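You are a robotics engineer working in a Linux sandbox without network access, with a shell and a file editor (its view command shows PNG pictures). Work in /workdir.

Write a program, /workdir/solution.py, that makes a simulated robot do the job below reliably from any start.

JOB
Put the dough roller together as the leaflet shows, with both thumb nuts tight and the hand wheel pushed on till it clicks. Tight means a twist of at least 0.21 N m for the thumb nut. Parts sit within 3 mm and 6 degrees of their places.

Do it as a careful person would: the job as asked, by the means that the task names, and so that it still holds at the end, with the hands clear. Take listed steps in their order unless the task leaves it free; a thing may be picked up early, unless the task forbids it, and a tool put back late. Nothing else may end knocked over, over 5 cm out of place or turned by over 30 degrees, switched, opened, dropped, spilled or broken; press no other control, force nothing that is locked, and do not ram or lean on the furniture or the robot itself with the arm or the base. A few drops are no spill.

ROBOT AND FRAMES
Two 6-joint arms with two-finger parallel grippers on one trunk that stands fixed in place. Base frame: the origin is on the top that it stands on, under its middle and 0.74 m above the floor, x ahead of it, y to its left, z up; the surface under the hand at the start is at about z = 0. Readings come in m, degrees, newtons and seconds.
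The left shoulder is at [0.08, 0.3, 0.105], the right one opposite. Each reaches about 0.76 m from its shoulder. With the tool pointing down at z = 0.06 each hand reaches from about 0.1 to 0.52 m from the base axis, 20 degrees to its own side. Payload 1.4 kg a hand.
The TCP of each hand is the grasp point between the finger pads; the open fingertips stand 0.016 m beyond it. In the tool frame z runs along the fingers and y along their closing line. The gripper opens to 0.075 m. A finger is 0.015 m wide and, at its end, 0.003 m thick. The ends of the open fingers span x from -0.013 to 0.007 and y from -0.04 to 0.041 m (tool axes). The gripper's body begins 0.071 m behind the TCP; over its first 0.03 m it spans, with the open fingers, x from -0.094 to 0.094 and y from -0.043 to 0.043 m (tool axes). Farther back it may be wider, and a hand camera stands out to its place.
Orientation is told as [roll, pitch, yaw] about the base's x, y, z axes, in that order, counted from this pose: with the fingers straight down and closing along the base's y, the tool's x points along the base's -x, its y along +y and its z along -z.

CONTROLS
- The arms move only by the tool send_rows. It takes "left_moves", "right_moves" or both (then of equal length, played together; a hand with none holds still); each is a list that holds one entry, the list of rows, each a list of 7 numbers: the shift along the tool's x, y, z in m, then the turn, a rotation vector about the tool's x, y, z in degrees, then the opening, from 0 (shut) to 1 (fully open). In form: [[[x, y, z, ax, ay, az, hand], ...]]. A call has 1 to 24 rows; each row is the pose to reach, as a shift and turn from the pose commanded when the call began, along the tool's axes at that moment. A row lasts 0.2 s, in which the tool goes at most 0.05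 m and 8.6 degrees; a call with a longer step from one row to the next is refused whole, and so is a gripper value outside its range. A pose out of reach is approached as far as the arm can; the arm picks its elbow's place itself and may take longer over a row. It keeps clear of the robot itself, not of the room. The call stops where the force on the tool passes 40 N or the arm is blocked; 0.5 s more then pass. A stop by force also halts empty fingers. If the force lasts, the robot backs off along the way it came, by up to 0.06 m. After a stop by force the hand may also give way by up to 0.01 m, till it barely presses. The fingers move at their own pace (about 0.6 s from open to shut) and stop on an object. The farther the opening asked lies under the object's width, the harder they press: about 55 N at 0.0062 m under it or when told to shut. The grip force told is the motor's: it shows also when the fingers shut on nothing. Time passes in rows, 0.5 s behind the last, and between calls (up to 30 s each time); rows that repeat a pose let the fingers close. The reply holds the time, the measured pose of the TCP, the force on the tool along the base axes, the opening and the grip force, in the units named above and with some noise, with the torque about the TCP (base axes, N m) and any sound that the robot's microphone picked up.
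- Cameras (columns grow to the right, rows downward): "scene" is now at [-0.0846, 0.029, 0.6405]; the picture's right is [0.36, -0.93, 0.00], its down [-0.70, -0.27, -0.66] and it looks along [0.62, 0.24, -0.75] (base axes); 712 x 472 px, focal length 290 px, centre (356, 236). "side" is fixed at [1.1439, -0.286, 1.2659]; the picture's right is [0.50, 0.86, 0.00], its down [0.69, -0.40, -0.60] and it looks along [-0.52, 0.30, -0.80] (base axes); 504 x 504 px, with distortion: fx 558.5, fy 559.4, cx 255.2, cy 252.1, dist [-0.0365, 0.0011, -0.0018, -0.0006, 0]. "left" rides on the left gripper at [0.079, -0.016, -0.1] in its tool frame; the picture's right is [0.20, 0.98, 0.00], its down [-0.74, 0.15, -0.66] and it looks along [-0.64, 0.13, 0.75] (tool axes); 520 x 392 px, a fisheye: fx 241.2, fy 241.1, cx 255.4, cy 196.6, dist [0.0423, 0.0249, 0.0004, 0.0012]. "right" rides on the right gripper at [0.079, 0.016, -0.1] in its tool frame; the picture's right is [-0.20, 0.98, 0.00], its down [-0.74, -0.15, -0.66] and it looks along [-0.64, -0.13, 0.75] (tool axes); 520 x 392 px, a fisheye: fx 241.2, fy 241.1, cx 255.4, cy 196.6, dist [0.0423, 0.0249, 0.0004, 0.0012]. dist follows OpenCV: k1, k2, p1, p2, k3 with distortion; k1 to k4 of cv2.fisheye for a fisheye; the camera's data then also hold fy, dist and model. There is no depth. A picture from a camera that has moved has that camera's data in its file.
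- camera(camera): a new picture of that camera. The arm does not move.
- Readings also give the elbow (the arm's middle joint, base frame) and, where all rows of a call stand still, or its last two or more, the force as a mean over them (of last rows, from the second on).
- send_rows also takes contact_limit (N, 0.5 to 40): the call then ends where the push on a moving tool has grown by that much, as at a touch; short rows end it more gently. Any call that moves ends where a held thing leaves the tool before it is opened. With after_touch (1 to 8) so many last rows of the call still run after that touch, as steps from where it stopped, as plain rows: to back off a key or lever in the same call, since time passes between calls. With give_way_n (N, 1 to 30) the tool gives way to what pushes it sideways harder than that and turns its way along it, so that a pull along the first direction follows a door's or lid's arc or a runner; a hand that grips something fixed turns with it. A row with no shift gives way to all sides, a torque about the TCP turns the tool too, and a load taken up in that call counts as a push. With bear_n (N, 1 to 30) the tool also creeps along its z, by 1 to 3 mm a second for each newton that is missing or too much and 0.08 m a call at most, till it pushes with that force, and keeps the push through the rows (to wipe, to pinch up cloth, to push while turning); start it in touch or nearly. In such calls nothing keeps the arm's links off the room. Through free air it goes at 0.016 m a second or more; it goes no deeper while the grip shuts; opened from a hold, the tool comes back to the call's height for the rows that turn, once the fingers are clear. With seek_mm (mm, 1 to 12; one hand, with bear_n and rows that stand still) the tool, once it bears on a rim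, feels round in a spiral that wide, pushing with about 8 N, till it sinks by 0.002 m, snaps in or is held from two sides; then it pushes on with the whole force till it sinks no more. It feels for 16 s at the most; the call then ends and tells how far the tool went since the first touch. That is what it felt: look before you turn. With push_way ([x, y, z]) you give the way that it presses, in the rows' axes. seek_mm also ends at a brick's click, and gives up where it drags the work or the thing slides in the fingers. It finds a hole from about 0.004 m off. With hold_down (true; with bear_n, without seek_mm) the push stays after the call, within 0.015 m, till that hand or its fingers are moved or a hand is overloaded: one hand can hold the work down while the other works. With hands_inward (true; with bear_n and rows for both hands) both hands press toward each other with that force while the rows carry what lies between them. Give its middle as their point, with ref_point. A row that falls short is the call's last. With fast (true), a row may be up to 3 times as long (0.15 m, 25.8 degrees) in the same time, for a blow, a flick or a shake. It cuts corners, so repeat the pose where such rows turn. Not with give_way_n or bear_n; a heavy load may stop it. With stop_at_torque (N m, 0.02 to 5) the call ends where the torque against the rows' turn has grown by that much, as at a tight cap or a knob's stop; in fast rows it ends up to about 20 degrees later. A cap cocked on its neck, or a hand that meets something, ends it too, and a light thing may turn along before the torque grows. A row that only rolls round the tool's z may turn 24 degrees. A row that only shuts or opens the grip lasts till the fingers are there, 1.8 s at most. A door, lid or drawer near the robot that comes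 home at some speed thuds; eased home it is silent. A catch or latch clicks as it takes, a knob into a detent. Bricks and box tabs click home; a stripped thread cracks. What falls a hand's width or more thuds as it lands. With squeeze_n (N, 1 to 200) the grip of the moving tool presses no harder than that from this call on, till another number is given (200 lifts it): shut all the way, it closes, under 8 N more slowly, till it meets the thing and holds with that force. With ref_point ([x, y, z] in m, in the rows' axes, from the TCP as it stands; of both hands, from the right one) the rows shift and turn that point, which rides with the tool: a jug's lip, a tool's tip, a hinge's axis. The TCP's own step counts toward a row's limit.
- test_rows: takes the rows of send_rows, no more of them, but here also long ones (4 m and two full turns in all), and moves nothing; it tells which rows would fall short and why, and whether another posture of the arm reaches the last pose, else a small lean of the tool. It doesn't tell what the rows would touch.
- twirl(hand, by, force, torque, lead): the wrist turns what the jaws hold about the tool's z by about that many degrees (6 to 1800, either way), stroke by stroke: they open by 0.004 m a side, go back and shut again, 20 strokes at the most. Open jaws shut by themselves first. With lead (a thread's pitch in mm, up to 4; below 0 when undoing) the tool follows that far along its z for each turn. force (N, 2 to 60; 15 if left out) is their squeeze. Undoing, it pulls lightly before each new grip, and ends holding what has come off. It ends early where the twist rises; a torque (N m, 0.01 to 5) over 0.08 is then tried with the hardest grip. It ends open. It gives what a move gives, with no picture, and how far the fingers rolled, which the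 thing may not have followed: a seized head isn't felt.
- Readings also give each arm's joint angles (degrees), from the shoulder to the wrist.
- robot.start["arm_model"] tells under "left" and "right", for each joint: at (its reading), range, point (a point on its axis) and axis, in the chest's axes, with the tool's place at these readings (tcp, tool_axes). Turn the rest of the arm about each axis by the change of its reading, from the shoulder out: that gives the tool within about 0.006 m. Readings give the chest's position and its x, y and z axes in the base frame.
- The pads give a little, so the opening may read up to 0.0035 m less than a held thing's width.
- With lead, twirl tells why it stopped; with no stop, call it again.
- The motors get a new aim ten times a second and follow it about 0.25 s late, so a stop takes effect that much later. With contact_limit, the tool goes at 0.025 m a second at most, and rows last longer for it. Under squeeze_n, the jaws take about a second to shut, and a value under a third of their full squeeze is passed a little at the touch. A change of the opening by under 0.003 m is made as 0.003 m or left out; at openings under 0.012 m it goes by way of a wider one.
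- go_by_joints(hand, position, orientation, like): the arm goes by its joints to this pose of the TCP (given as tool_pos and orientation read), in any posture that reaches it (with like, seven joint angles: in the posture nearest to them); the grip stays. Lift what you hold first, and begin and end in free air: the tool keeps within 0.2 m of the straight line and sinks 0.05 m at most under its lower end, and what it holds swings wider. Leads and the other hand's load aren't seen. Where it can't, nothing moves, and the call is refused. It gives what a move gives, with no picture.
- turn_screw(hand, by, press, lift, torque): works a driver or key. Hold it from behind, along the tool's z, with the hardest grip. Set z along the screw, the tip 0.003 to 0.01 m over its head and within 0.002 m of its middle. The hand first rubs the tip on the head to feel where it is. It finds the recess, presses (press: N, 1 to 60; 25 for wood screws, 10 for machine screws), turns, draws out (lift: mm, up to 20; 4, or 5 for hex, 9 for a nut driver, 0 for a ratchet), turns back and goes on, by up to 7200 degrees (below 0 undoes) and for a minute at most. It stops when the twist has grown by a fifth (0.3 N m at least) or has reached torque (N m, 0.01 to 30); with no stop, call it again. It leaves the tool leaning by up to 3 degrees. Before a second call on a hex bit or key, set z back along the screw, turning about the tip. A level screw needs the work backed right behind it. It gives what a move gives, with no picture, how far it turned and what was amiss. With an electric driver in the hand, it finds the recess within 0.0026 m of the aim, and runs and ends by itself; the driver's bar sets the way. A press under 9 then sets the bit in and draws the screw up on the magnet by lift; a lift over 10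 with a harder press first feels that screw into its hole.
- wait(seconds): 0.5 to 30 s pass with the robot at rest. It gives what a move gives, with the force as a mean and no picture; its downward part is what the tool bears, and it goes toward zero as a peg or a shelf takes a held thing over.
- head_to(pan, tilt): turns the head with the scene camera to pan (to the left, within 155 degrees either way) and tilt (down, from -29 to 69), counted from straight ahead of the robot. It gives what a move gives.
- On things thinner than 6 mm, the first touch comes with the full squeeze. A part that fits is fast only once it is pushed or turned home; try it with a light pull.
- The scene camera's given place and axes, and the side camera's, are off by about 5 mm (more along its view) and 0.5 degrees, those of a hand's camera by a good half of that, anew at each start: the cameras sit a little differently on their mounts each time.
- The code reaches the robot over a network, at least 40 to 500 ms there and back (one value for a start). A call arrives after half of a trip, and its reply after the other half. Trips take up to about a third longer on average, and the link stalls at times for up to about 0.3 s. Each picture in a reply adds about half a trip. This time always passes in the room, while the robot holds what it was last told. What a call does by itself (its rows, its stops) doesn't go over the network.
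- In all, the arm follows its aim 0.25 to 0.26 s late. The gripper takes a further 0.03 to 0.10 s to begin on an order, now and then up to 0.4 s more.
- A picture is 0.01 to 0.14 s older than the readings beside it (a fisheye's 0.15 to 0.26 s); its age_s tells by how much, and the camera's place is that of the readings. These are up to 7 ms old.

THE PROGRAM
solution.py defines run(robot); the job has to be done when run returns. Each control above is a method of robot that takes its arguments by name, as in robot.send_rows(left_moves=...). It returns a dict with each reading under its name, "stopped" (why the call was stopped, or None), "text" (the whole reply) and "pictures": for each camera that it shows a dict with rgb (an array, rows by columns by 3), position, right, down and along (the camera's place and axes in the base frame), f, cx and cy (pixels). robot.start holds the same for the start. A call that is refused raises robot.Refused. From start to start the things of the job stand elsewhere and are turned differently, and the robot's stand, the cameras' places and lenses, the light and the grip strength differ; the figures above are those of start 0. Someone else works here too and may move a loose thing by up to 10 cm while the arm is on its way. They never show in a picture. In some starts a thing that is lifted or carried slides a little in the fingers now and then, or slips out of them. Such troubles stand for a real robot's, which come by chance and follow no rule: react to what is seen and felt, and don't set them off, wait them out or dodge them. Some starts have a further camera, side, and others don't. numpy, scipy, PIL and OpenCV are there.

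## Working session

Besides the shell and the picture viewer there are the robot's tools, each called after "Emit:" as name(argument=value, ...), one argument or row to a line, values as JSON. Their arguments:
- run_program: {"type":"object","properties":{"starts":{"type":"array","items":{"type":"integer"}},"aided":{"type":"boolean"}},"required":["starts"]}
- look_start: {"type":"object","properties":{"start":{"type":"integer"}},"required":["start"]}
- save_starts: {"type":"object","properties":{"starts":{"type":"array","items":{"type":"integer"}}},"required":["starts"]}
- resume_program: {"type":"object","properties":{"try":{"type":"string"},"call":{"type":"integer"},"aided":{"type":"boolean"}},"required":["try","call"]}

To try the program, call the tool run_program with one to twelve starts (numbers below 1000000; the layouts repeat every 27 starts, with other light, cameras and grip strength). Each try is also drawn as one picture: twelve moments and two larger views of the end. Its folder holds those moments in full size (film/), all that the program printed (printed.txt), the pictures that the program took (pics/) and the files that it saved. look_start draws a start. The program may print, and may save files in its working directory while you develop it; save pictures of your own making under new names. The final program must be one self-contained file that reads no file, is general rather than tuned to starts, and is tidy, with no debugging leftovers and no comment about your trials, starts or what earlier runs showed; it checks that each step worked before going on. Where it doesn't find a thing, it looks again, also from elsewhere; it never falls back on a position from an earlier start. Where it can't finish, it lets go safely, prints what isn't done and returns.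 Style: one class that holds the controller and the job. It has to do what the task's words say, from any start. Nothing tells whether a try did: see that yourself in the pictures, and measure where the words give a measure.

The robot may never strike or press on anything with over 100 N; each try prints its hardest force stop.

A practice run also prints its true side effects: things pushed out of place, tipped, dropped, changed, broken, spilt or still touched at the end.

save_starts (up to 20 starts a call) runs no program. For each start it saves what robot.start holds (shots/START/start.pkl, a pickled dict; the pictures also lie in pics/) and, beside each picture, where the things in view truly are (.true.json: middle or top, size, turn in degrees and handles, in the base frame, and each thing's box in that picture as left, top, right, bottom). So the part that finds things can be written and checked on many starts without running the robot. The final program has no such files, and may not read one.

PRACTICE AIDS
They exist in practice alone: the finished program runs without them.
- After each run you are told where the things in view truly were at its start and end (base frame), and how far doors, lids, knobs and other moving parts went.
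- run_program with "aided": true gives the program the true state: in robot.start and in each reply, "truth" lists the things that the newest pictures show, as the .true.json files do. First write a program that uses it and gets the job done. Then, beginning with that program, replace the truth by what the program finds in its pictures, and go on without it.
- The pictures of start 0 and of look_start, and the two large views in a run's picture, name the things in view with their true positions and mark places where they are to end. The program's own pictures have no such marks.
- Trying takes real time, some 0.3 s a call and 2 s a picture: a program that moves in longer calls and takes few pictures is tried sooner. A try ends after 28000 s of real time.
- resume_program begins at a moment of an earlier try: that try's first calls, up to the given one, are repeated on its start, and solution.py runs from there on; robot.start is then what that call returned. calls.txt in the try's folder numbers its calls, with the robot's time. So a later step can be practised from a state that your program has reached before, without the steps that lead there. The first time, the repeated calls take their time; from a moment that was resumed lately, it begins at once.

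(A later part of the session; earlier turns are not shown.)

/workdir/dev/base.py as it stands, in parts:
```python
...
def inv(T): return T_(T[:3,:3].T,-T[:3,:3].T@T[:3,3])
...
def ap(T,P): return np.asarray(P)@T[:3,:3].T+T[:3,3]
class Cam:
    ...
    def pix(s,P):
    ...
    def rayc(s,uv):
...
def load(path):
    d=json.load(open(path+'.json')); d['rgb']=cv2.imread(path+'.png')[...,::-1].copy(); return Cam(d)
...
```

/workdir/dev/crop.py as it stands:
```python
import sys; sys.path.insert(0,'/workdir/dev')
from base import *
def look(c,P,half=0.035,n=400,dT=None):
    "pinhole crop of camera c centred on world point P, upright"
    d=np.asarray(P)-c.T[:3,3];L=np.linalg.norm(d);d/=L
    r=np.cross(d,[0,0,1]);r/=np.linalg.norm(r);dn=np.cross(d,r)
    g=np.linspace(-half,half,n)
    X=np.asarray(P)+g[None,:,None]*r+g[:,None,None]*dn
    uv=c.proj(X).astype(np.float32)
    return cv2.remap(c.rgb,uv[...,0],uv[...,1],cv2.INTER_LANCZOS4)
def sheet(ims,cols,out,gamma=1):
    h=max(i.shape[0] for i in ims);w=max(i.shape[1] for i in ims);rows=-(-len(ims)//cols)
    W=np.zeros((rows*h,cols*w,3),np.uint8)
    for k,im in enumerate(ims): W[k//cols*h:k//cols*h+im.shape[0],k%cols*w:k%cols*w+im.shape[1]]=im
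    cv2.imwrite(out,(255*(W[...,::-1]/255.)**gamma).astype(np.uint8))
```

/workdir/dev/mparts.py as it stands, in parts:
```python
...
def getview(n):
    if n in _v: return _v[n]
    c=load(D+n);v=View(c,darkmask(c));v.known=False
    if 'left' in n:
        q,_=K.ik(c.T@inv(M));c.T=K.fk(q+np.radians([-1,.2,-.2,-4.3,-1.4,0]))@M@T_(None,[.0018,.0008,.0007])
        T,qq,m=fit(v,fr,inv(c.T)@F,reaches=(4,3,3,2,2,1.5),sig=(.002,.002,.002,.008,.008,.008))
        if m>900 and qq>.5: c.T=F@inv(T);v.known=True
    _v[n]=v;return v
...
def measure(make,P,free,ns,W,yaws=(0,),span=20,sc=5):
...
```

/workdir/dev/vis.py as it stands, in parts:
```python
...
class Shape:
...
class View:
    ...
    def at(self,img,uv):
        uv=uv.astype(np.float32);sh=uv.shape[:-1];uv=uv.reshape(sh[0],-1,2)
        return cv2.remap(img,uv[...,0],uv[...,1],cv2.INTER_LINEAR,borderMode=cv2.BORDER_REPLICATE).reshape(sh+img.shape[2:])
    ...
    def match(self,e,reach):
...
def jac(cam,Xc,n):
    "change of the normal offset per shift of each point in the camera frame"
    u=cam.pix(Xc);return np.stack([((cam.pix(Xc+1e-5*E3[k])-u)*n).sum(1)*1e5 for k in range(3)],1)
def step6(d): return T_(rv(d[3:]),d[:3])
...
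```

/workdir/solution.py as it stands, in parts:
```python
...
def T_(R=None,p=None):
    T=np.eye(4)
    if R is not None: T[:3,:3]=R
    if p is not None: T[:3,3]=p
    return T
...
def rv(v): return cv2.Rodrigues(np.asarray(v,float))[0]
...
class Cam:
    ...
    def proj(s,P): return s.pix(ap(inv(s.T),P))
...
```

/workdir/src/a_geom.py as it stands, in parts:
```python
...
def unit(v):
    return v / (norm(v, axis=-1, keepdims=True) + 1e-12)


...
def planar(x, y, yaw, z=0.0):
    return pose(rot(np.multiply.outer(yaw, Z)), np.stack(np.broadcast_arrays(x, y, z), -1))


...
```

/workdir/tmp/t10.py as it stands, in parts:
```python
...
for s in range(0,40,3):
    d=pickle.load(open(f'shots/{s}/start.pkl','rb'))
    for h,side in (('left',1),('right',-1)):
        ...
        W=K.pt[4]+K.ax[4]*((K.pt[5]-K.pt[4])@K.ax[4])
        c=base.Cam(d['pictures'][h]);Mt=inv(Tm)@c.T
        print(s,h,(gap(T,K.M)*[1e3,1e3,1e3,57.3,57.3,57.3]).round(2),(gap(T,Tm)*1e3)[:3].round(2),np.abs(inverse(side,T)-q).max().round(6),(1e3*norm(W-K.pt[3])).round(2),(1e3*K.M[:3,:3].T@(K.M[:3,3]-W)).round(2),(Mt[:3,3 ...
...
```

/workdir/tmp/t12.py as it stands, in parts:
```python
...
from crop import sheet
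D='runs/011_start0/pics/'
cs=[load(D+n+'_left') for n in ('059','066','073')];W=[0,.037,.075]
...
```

View /workdir/tmp/b.png

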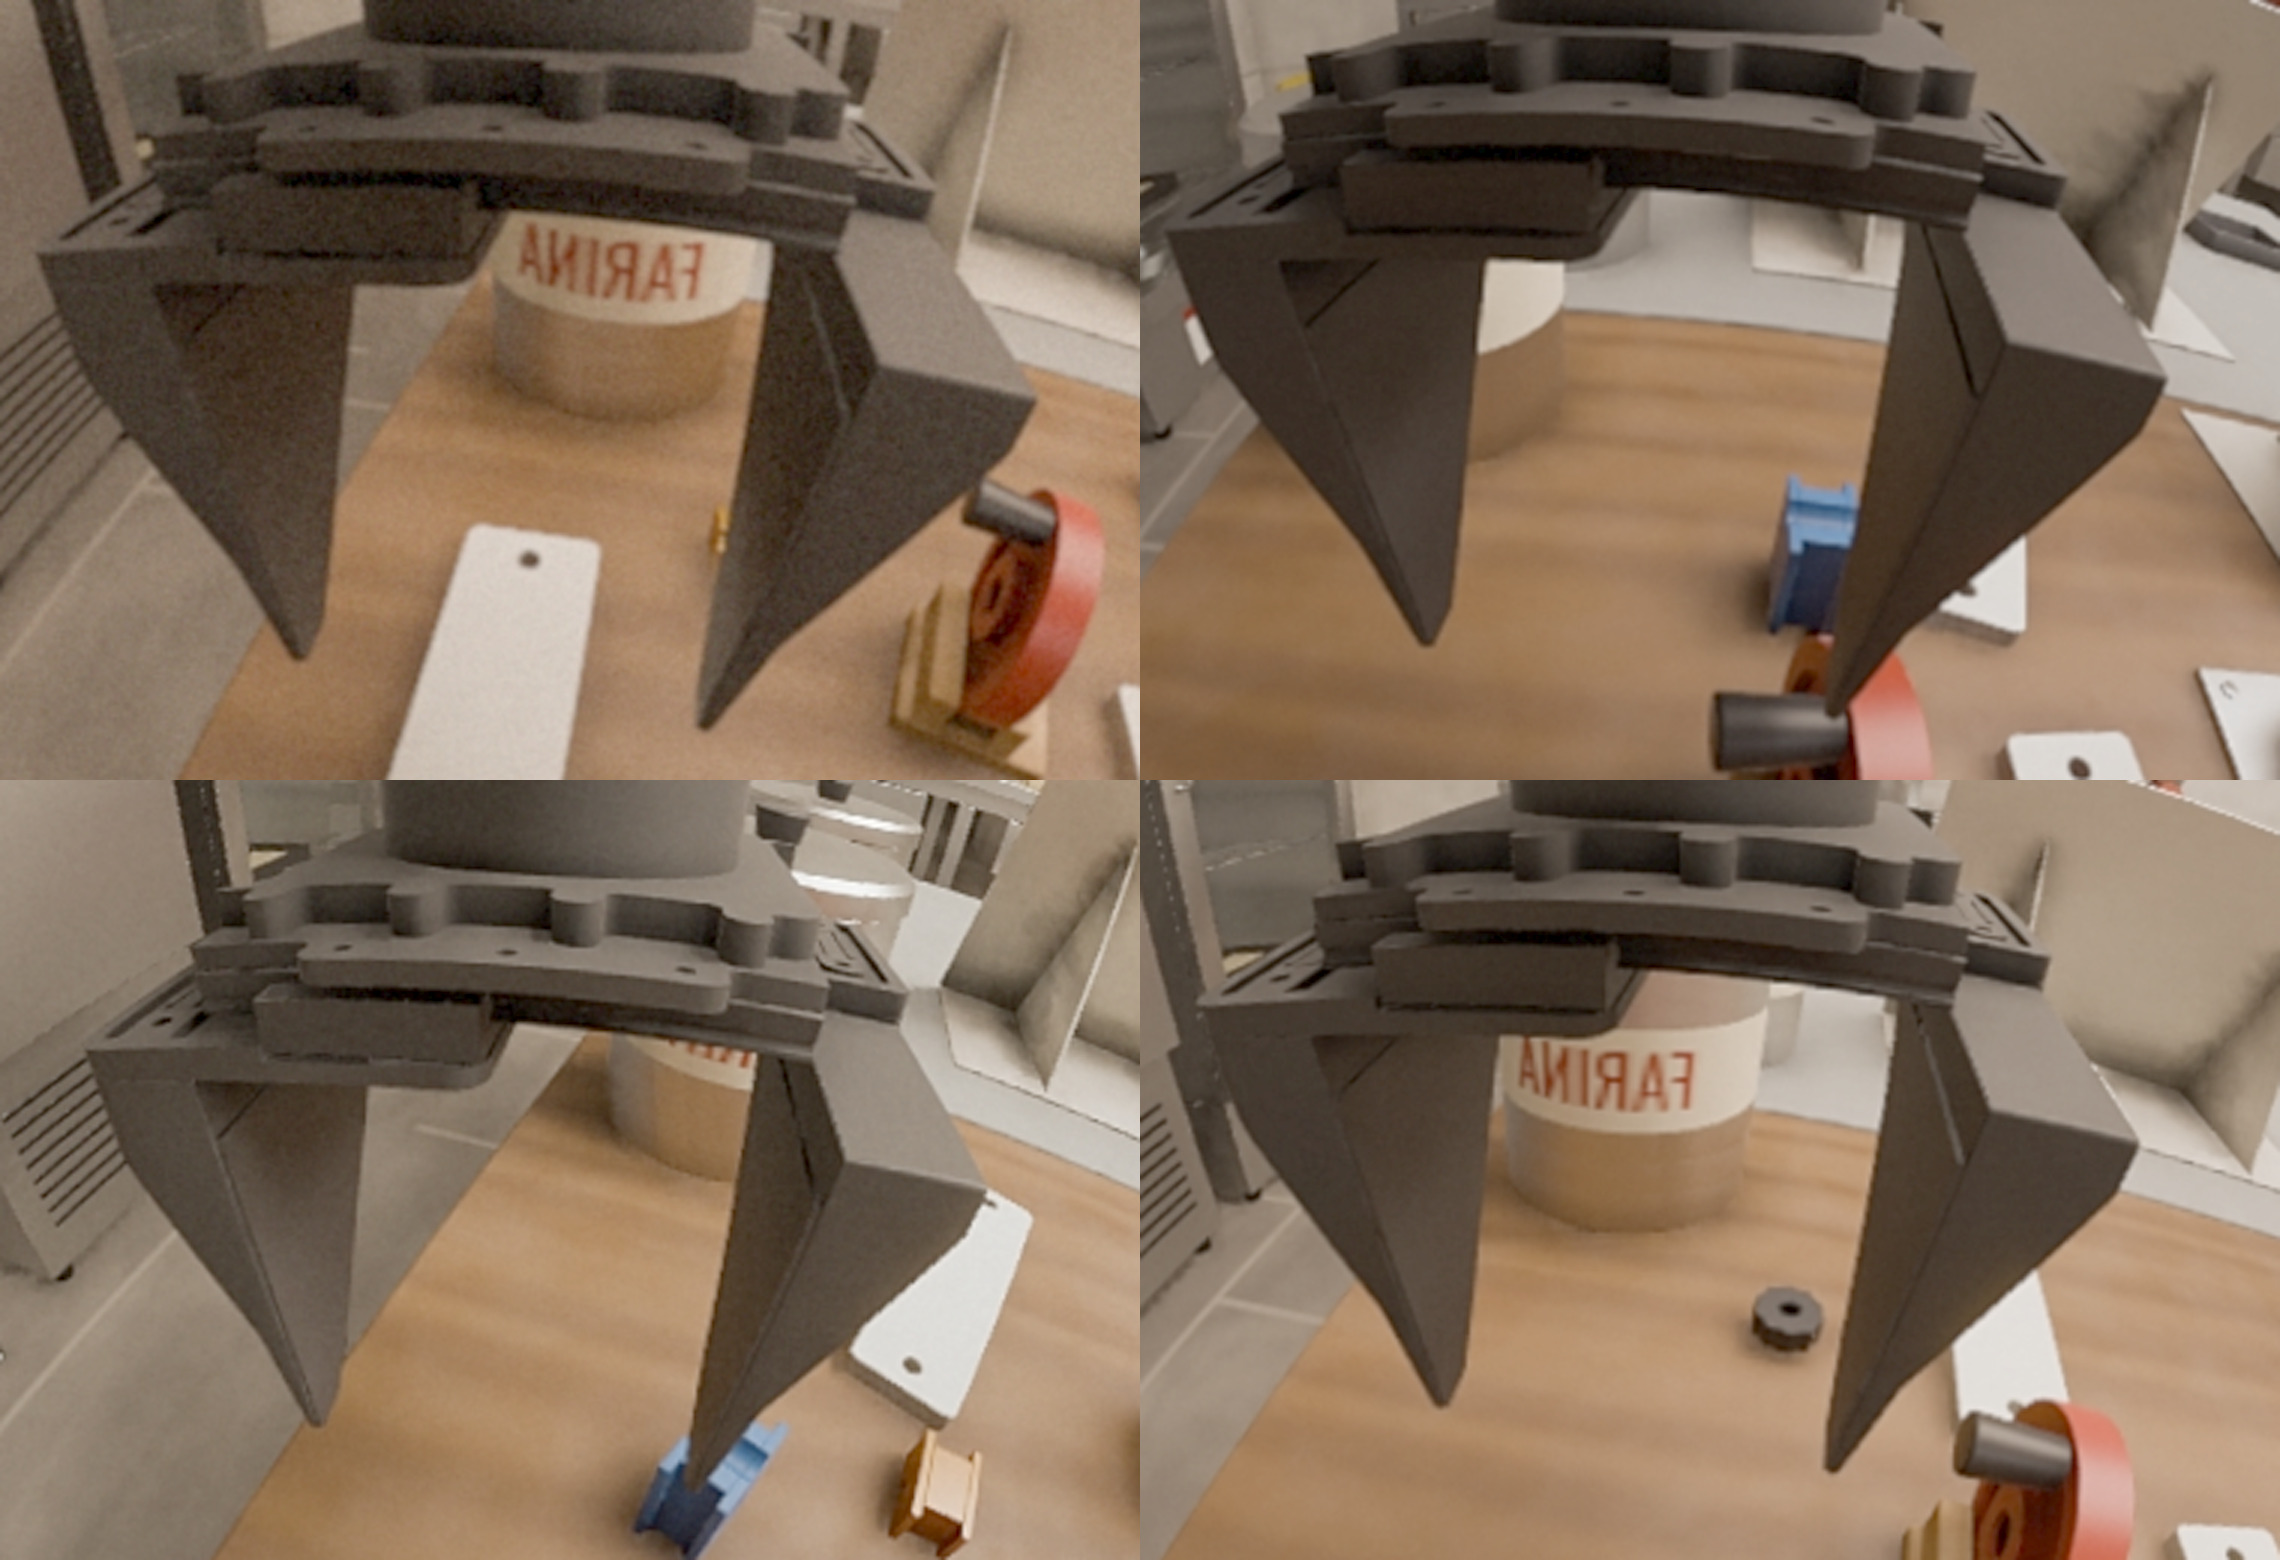

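```bash
cd /workdir; cat > tmp/t13.py <<'E'
import sys; sys.path.insert(0,'dev')
from mframe import *
from crop import sheet
D='runs/011_start0/pics/'
M=np.array([[0.20282,-0.73845,-0.64308,0.07905],[0.97922,0.15315,0.13296,-0.0174],[0.0003,-0.65669,0.75416,-0.1001],[0,0,0,1.]])
c=load(D+'073_left')
def on(p,ax,val,s):
    u=np.array([519-((p[0]+.5)/3-.5+90),391-((p[1]+.5)/3-.5)]);d=M[:3,:3]@c.rayc(u);o=M[:3,3]-[0,s*.0375,0]
    return (o+d*(val/1e3-o[ax])/d[ax])*1e3
A=[on(p,0,10,1) for p in ((66,236),(103,360),(272,570),(326,650))]+[on(p,1,-3,1) for p in ((350,612),(362,450),(380,285))]
B=[on(p,0,10,-1) for p in ((1066,390),(1043,440),(805,640),(737,718))]+[on(p,0,x[0],-1) for p,x in zip(((730,675),(762,470),(797,240)),A[4:])]
V=np.array([A,B]);print(V.round(1))
SEG=[(0,1),(1,2),(2,3),(4,5),(5,6)]
def pts(V,w,side):
    P=[];t=[]
    for f,s in ((0,1),(1,-1)):
        for a,b in SEG:
            n={0:5,1:20,2:10,4:14,5:10}[a];k=np.linspace(.1,.9,n)[:,None]
            P.append((V[f,a]*(1-k)+V[f,b]*k)/1e3+[0,s*w/2,0]);t.append(np.tile(unit(V[f,b]-V[f,a]),(n,1)))
    return np.vstack(P)*[1,side,1],np.vstack(t)*[1,side,1]
def mount(side):
    S=np.diag([1,side,1,1.]);return S@M@np.diag([side,1,1,1.])
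def edges(v,T,V,w,side):
    P,t=pts(V,w,side);Xc=ap(T,P);uv=v.cam.pix(Xc);n=unit(v.cam.pix(Xc+1e-4*t@T[:3,:3].T)-uv)[:,::-1]*[1,-1]
    return dict(X=P,uv=uv,n=n,Xc=Xc)
groups=[]
for s in range(40):
    d=pickle.load(open(f'shots/{s}/start.pkl','rb'))
    for h,side in (('left',1),('right',-1)):
        vs=[(View(Cam(d['pictures'][h])),d[h+'_width'])]
        if s==0 and side==1: vs+=[(View(load(D+n+'_left')),w) for n,w in (('063',.0191),('066',.037),('070',.0559))]*3
        groups.append([vs,side,np.zeros(6)])
G=np.stack(np.meshgrid(*[np.arange(-12,12.1,1.5)/1e3]*3),-1).reshape(-1,3)
for g in groups:
    v,w=g[0][0];T=inv(mount(g[1]));e=edges(v,T,V,w,g[1]);lum=cv2.GaussianBlur(v.feat[...,0],(0,0),1.2)
    P,_=pts(V,w,g[1]);mid=np.vstack([np.tile(e['uv'][k:k+59].mean(0),(59,1)) for k in (0,59)]);n=e['n']*np.sign(((e['uv']-mid)*e['n']).sum(1))[:,None]
    uv=v.cam.pix(ap(T,P[None]+G[:,None]));sc=np.clip(v.at(lum,uv+2*n)-v.at(lum,uv-2*n),-.3,.3).mean(1)
    g[2][:3]=G[sc.argmax()]
mean=np.mean([g[2][:3]*[1,g[1],1] for g in groups],0);print('mean',mean*1e3);V+=mean*1e3
for g in groups: g[2][:3]-=mean*[1,g[1],1]
V0=V.copy()
for reach in (4,3,3,2,2,1.5,1.5):
    m=V.size;N=m+6*len(groups);H=np.zeros((N,N));b=np.zeros(N);rs=[]
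    H[:m,:m]=np.eye(m)/4;b[:m]=(V0-V).ravel()/4
    for j,(vs,side,d) in enumerate(groups):
        ix=np.r_[:m,m+6*j:m+6*j+6];T=inv(mount(side))@step6(d)
        for v,w in vs:
            e=edges(v,T,V,w,side);off,wt=v.match(e,reach);gq=jac(v.cam,e['Xc'],e['n'])@T[:3,:3]
            Jp=np.stack([((pts(V+.01*E.reshape(V.shape),w,side)[0]-e['X'])*gq).sum(1)/.01 for E in np.eye(m)],1)
            J=np.hstack([Jp,gq,np.cross(e['X'],gq)]);ww=wt/(1+(off/max(.5,reach*.4))**2)**2*4
            H[np.ix_(ix,ix)]+=(J.T*ww)@J;b[ix]+=J.T@(ww*off);rs.append(np.abs(off[wt>.5]))
        pr=1/np.array([.003]*3+[.005]*3)**2;k=m+6*j+np.arange(6);H[k,k]+=pr;b[k]-=pr*d
    x=np.linalg.solve(H,b);V+=x[:m].reshape(V.shape)
    for j,g in enumerate(groups): g[2]+=x[m+6*j:][:6]
    print(reach,np.median(np.concatenate(rs)).round(3),sorted(round(np.median(r),2) for r in rs)[-5:])
Dd=np.array([g[2] for g in groups]);print(V.round(2).tolist());print('mean',Dd.mean(0)*[1e3,1e3,1e3,57,57,57],'sd',Dd.std(0)*[1e3,1e3,1e3,57,57,57],np.abs(Dd).max(0)*1e3);print(Dd[:2]*1e3)
pickle.dump((V,Dd),open('tmp/fing.pkl','wb'))
ims=[]
for vs,side,d in (groups[0],groups[7],groups[20],groups[33]):
    v,w=vs[0];im=cv2.resize(v.cam.rgb,None,fx=3,fy=3,interpolation=cv2.INTER_CUBIC)
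    for u in (edges(v,inv(mount(side))@step6(d),V,w,side)['uv']+.5)*3-.5: cv2.circle(im,(int(u[0]),int(u[1])),1,(0,255,0),-1)
    ims.append(im[::-1,::-1][100:780,150:1450])
sheet(ims,2,'tmp/b.png',.7)
E
python3 tmp/t13.py
```

```text
[[[ 10.   18.1 -72.3]
  [ 10.   19.8 -53.3]
  [ 10.    2.4 -12.7]
  [ 10.   -2.9   8.6]
  [ -1.7  -3.   11.3]
  [-20.7  -3.  -15. ]
  [-39.7  -3.  -40.4]]

 [[ 10.  -26.  -65.4]
  [ 10.  -26.5 -58.4]
  [ 10.   -9.  -16.5]
  [ 10.   -4.2   7.6]
  [ -1.7  -3.4  11.3]
  [-20.7  -1.4 -22.8]
  [-39.7  -1.3 -57.3]]]
mean [-1.6125  1.3875  2.85  ]
4 1.125 [np.float64(1.57), np.float64(1.8), np.float64(1.92), np.float64(1.92), np.float64(1.92)]
3 0.221 [np.float64(0.39), np.float64(0.41), np.float64(0.45), np.float64(0.51), np.float64(0.57)]
3 0.152 [np.float64(0.25), np.float64(0.25), np.float64(0.27), np.float64(0.3), np.float64(0.42)]
2 0.138 [np.float64(0.22), np.float64(0.22), np.float64(0.25), np.float64(0.25), np.float64(0.39)]
2 0.127 [np.float64(0.21), np.float64(0.21), np.float64(0.22), np.float64(0.23), np.float64(0.36)]
1.5 0.125 [np.float64(0.2), np.float64(0.2), np.float64(0.21), np.float64(0.22), np.float64(0.28)]
1.5 0.122 [np.float64(0.2), np.float64(0.2), np.float64(0.21), np.float64(0.24), np.float64(0.26)]
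[[[6.09, 23.04, -68.97], [7.61, 21.36, -50.21], [7.62, 5.84, -13.39], [7.76, 1.19, 11.93], [-3.53, -0.98, 14.35], [-19.2, -0.81, -3.06], [-45.25, 0.66, -34.17]], [[7.08, -26.32, -62.45], [7.24, -26.21, -55.36], [7.12, -8.67, -13.23], [7.55, -4.07, 10.75], [-2.54, -1.14, 13.41], [-20.31, -1.62, -3.87], [-51.21, -3.21, -47.54]]]
mean [-0.48336815 -0.28021513  0.94558621  0.05830149  0.00880359  0.01179231] sd [2.60478996 1.88874694 2.76633103 0.1814894  0.15261092 0.10597794] [6.64889399 4.81900396 8.79538088 8.86896554 7.81757391 4.63272577]
[[ 1.2309637  -1.38230574 -1.69246901  0.20685705 -0.83730034 -2.32403702]
 [-0.27432143  3.74825667  1.4485607  -0.32375989  2.73494419 -0.33005425]]
```

View /workdir/tmp/b.png

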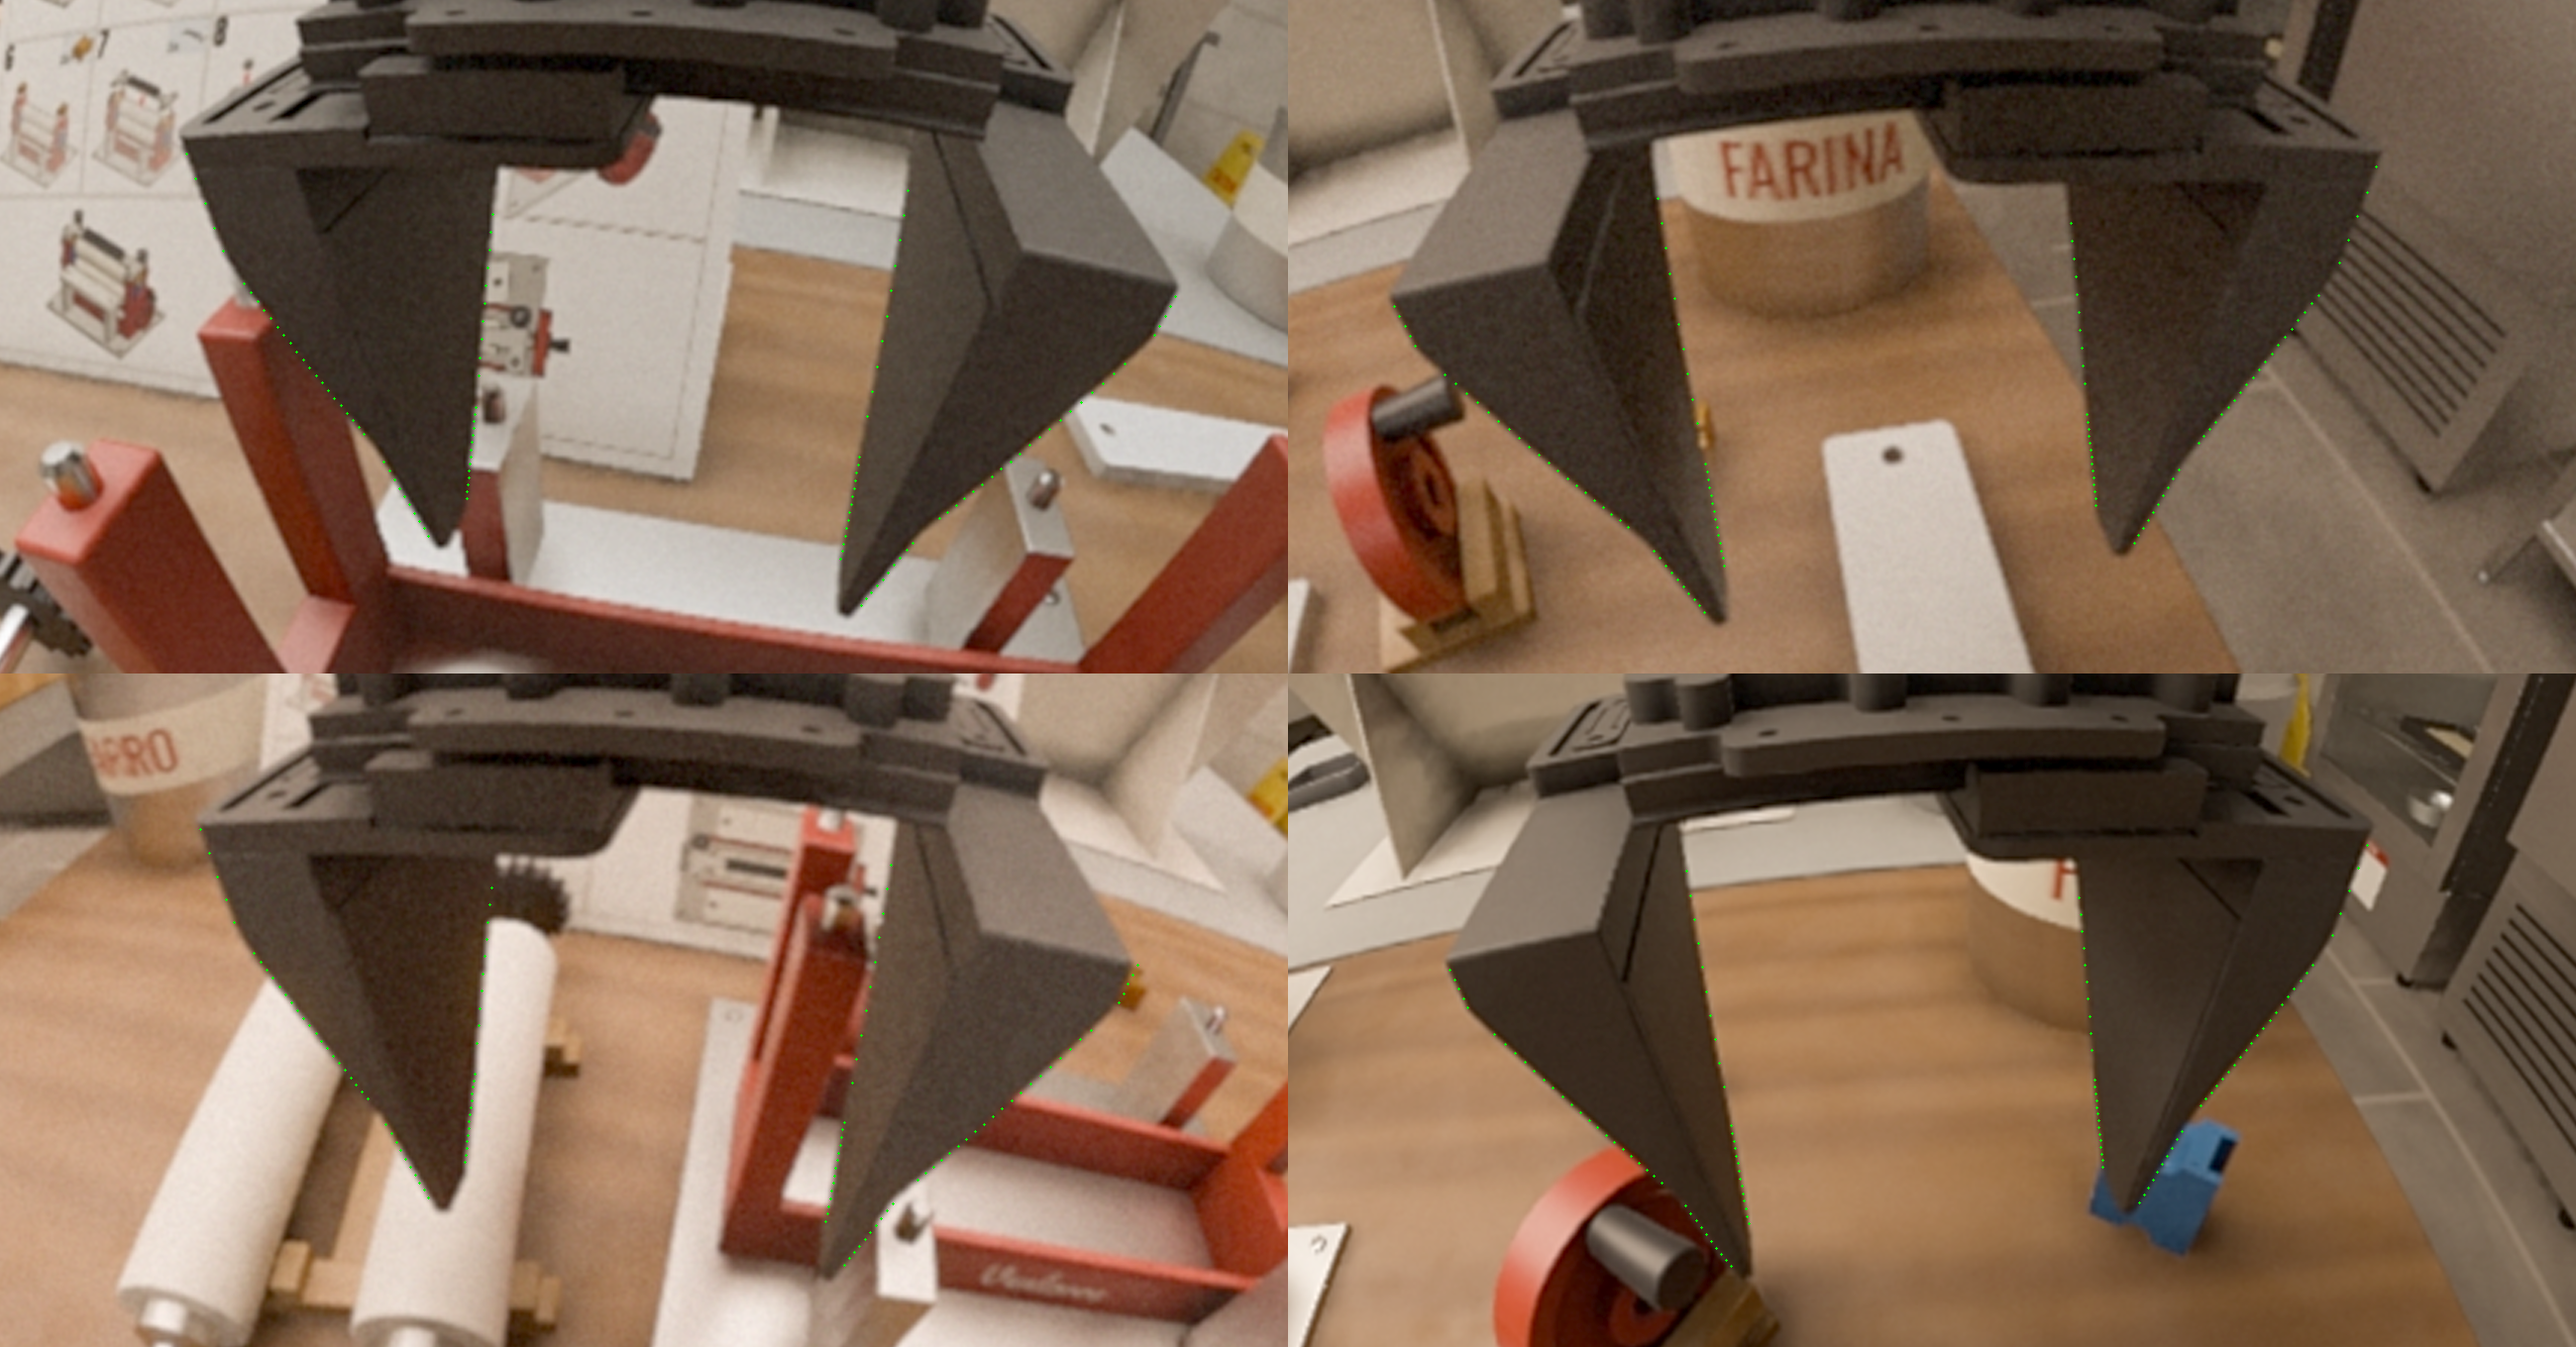

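```bash
cd /workdir
cat > tmp/t14.py <<'E'
import sys; sys.path.insert(0,'dev')
from mparts import *
def rect(n,T,a,b,res=.000125):
    v=getview(n);A,B=np.meshgrid(np.arange(a[0],a[1],res*1e3),np.arange(b[0],b[1],res*1e3))
    uv=v.cam.proj(ap(T,np.stack([A,B,0*A],-1)/1e3)).astype(np.float32);im=cv2.remap(v.cam.rgb,uv[...,0],uv[...,1],cv2.INTER_LANCZOS4);im=(255*(im/255.)**.8).astype(np.uint8)
    for x in range(-200,200,10):
        for y in range(-200,200,10): cv2.circle(im,(int((x-a[0])/res/1e3),int((y-b[0])/res/1e3)),2 if x and y else 4,(0,255,0),-1)
    return im
ims=[rect('079_left',planar(.3358,.7051,-73.4,.0013),(-50,50),(70,140)),rect('057_left',planar(.3362,.7041,-74.2,.0042),(-50,50),(-140,-70)),rect('068_left',planar(.336,.7041,-73.8,.0047),(-50,50),(-140,-70))]
Tw=T_(rv([0,0,.05])@rv([np.pi/2,0,0]),[.513,-.032,.05])
ims+=[rect(n,Tw,(-50,50),(-55,50),.000125*1.25)[::-1] for n in ('119_left','122_left')]
from crop import look
ims.append(look(getview('122_left').cam,[.513,-.04,.045],.06,700))
ims.append(look(getview('115_left').cam,[.513,-.04,.045],.06,700))
ims.append(look(getview('072_left').cam,[.365,.565,.033],.05,700))
ims.append(look(getview('057_left').cam,[.385,.488,.033],.04,700))
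sheet(ims,3,'tmp/a.png')
E
python3 tmp/t14.py
```

```text
(no output)
```

View /workdir/tmp/a.png

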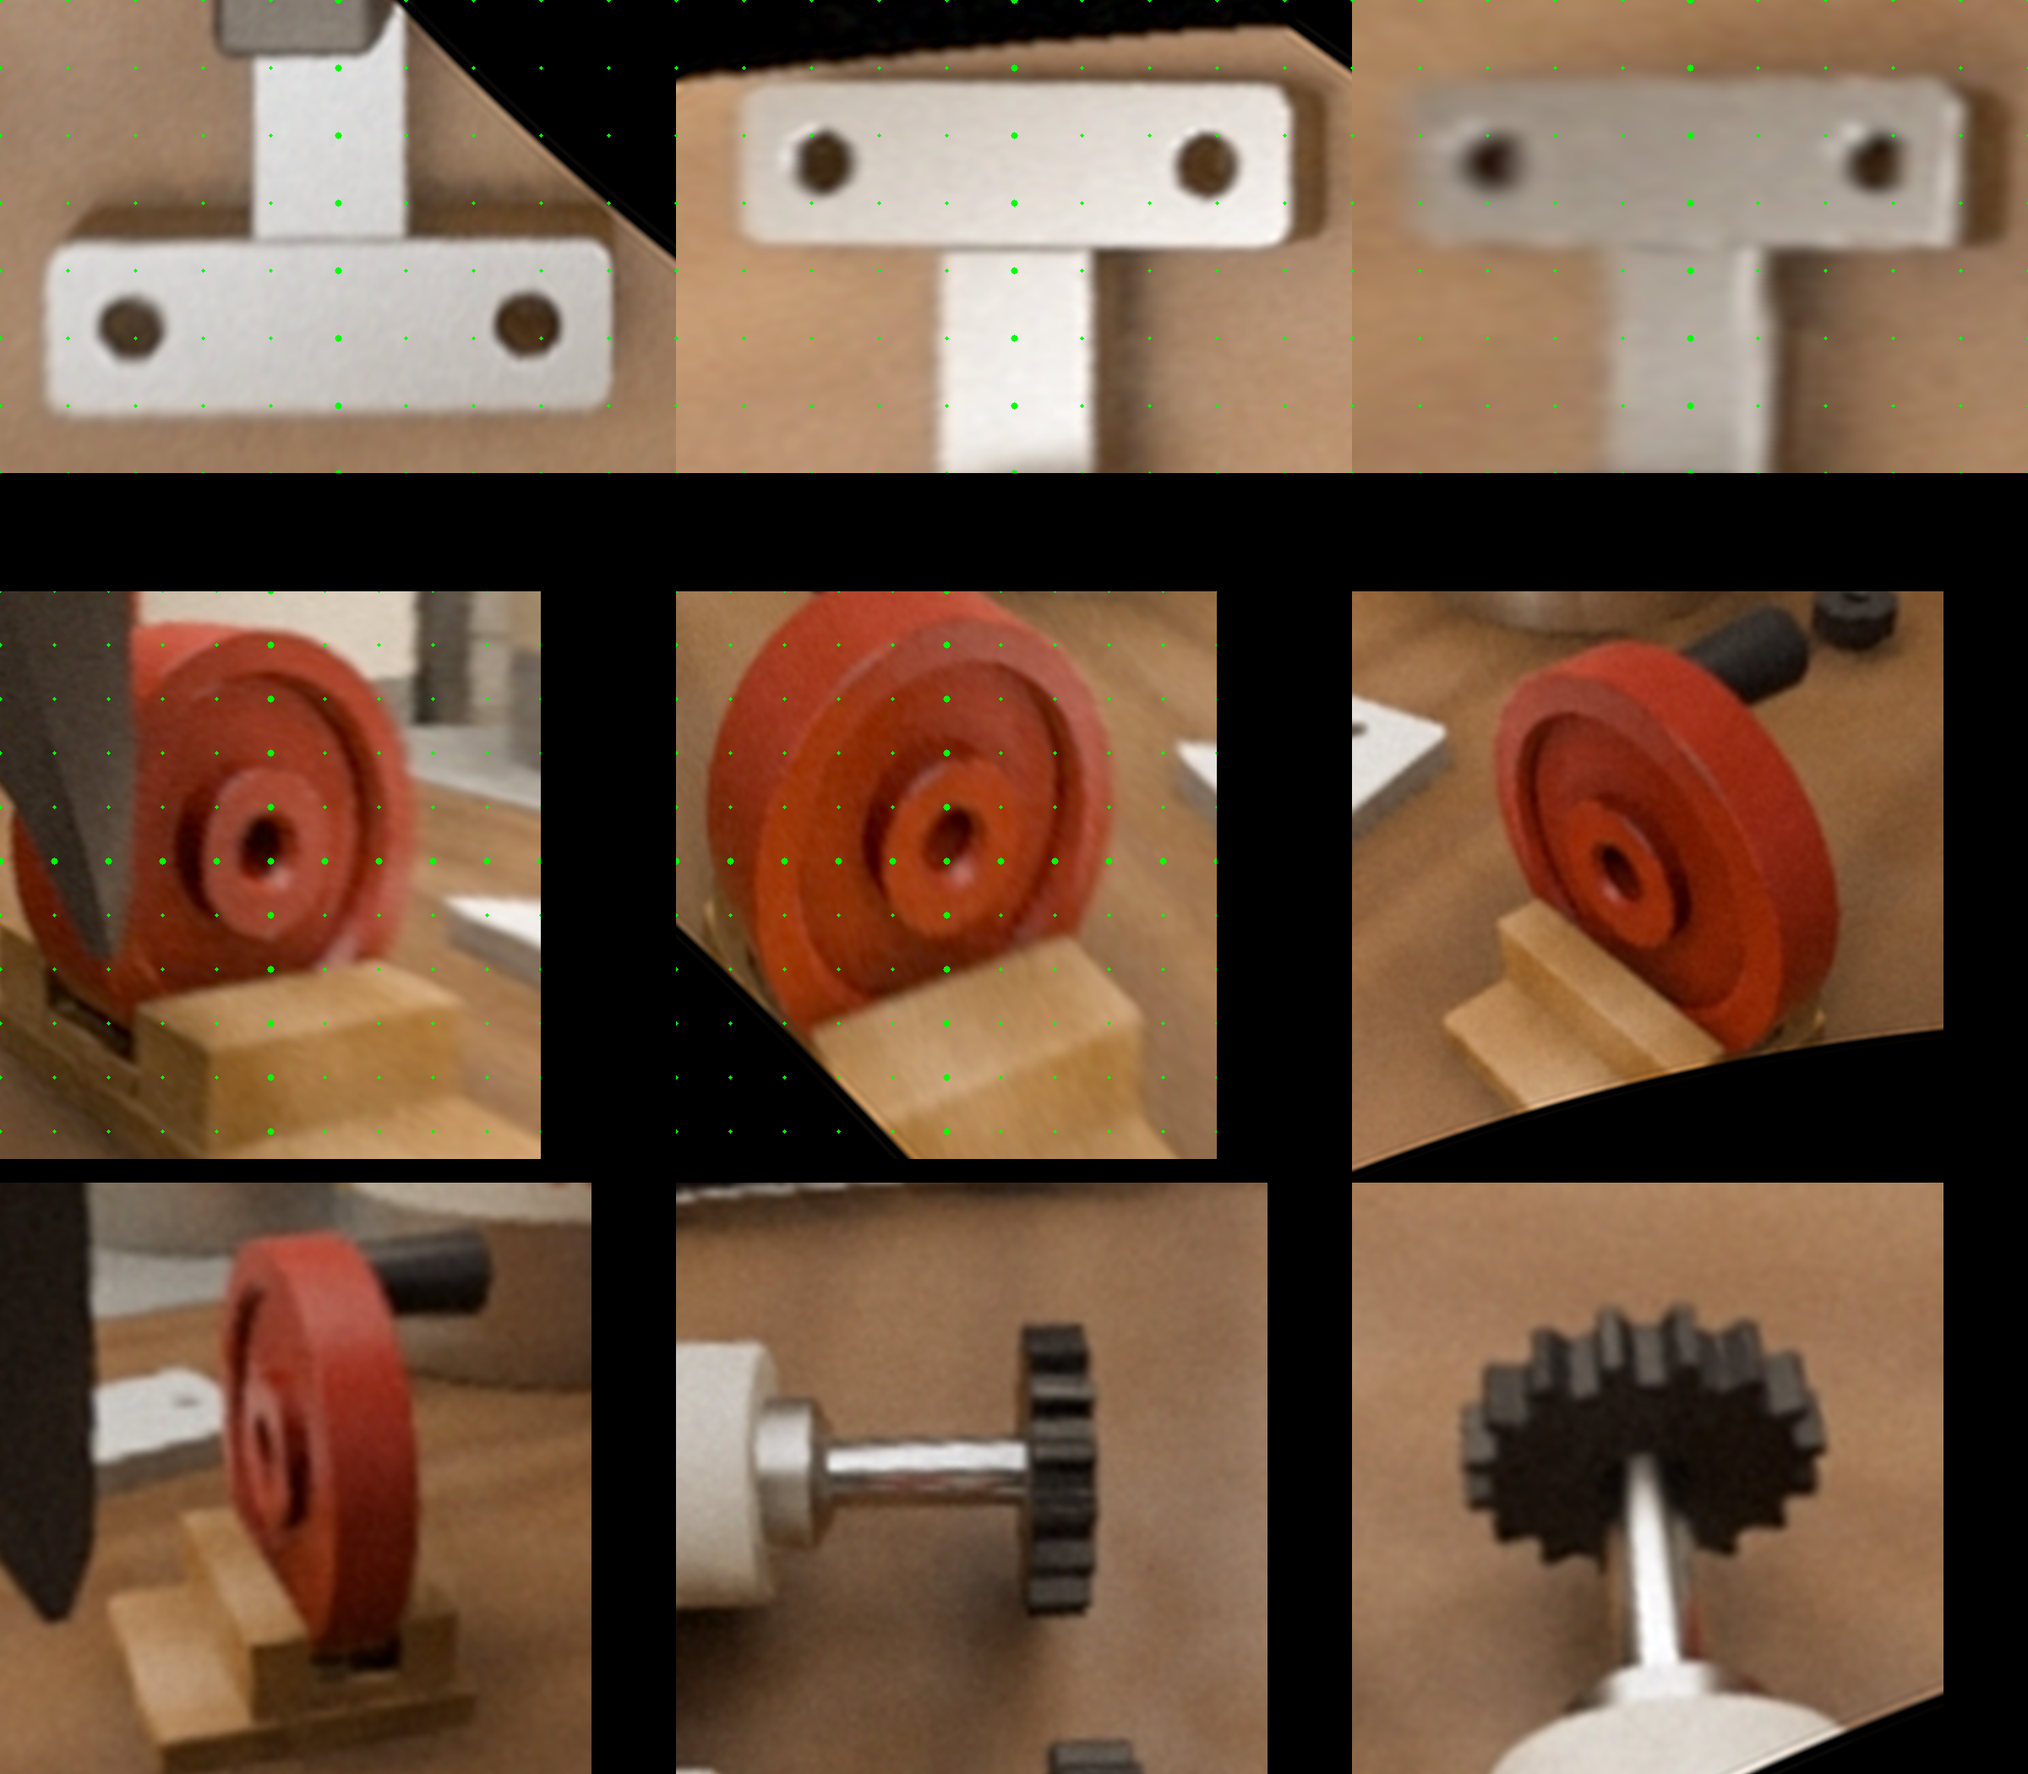

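```bash
cd /workdir; cat > tmp/t15.py <<'E'
import sys; sys.path.insert(0,'dev')
from mparts import *
ims=[]
def wheel(P,like=None):
    g=type('o',(),P);return Shape([rod(1,0,g.z,g.R,-g.t,g.t),rod(1,0,g.z,g.rh,0,g.t+g.hi),rod(1,0,g.z,g.r,-g.t,g.t+g.hi,cut=True),rod(1,0,g.z,g.ri,g.t-1,g.t,cut=True),rod(1,g.kx,g.z+g.kz,g.rk,-g.kl,-g.t),box(-30,30,g.t+1,g.t+14,0,27,weight=0),box(-30,30,-g.t-1,-g.t-14,0,27,weight=0)],.0015,like)
for yaw in (-10,):
  P,i=measure(wheel,dict(z=52,R=42,t=8,rh=15,hi=1,r=6,ri=35,kx=0,kz=31,rk=7.5,kl=36),['t','rh','hi','r','ri','kx','kz','rk','kl'],['112_left','115_left','119_left','122_left','126_left'],planar(.511,-.040,yaw),yaws=(-8,0,8),sc=5);ims+=i
def bridge(P,like=None):
    g=type('o',(),P);S=[box(-g.w,g.w,-g.y0,g.y0,5,6),box(-g.hw,g.hw,-g.hl,g.hl,6,g.hh,.7)]
    for s in (-1,1): S+=[box(-g.a,g.a,s*g.y0,s*g.y1,5,6,0),rod(2,g.x,s*g.y,g.r,5,6,cut=True),rod(2,-g.x,s*g.y,g.r,5,6,cut=True)]
    return Shape(S,.0015,like)
BP=dict(w=11,y0=104,y1=128,hw=10.8,hl=68.5,hh=20,a=41,x=28.3,y=116,r=4.8)
P,i=measure(bridge,BP,[k for k in BP if k not in('y',)],[n+'_left' for n in '054 057 061 064 068 079'.split()],planar(.3355,.7045,-73.6,-.002),sc=4,span=8);ims+=i
sheet(ims,4,'tmp/a.png')
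E
python3 tmp/t15.py
```

```text
med res 0.274 t=8.01(0.04) rh=15.55(0.07) hi=1.17(0.06) r=7.70(0.08) ri=34.34(0.05) kx=-0.66(0.44) kz=33.23(0.20) rk=7.99(0.08) kl=36.86(0.33)
  112_left True [525.5 -51.6  -6.6] [  0.2  -6.  -14. ] dist 384 z/height -0.0306
  115_left False [514.6 -46.2  -2.6] [ -0.4   5.6 -10.3] dist 292 z/height -0.0172
  119_left False [515.6 -44.7  -2.1] [ -0.3  -1.  -11.2] dist 226 z/height -0.0195
  122_left False [510.5 -43.   -2.9] [  0.3   5.2 -10.8] dist 235 z/height -0.0164
  126_left False [519.2 -44.3  -1.7] [ -1.1  -5.2 -10.6] dist 200 z/height -0.0105
med res 0.179 w=11.45(0.06) y0=103.50(0.10) y1=128.53(0.11) hw=10.73(0.06) hl=69.27(0.13) hh=19.49(0.07) a=40.86(0.14) x=28.19(0.14) r=3.71(0.07)
  054_left False [335.2 704.3  -2.9] [  0.2   0.3 -73.7] dist 368 z/height -0.0113
  057_left False [336.2 703.8  -1.2] [  0.1  -0.1 -74. ] dist 305 z/height -0.0064
  061_left False [334.3 705.2  -2.6] [ -0.3   0.4 -73.3] dist 349 z/height -0.0133
  064_left False [336.3 706.6  -3.2] [  0.2   0.1 -73.5] dist 368 z/height -0.0163
  068_left False [335.8 704.7  -1.4] [  0.1   0.2 -73.8] dist 332 z/height -0.0071
  079_left False [335.2 706.5  -2.6] [  0.6   0.  -73.9] dist 165 z/height -0.0169
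```

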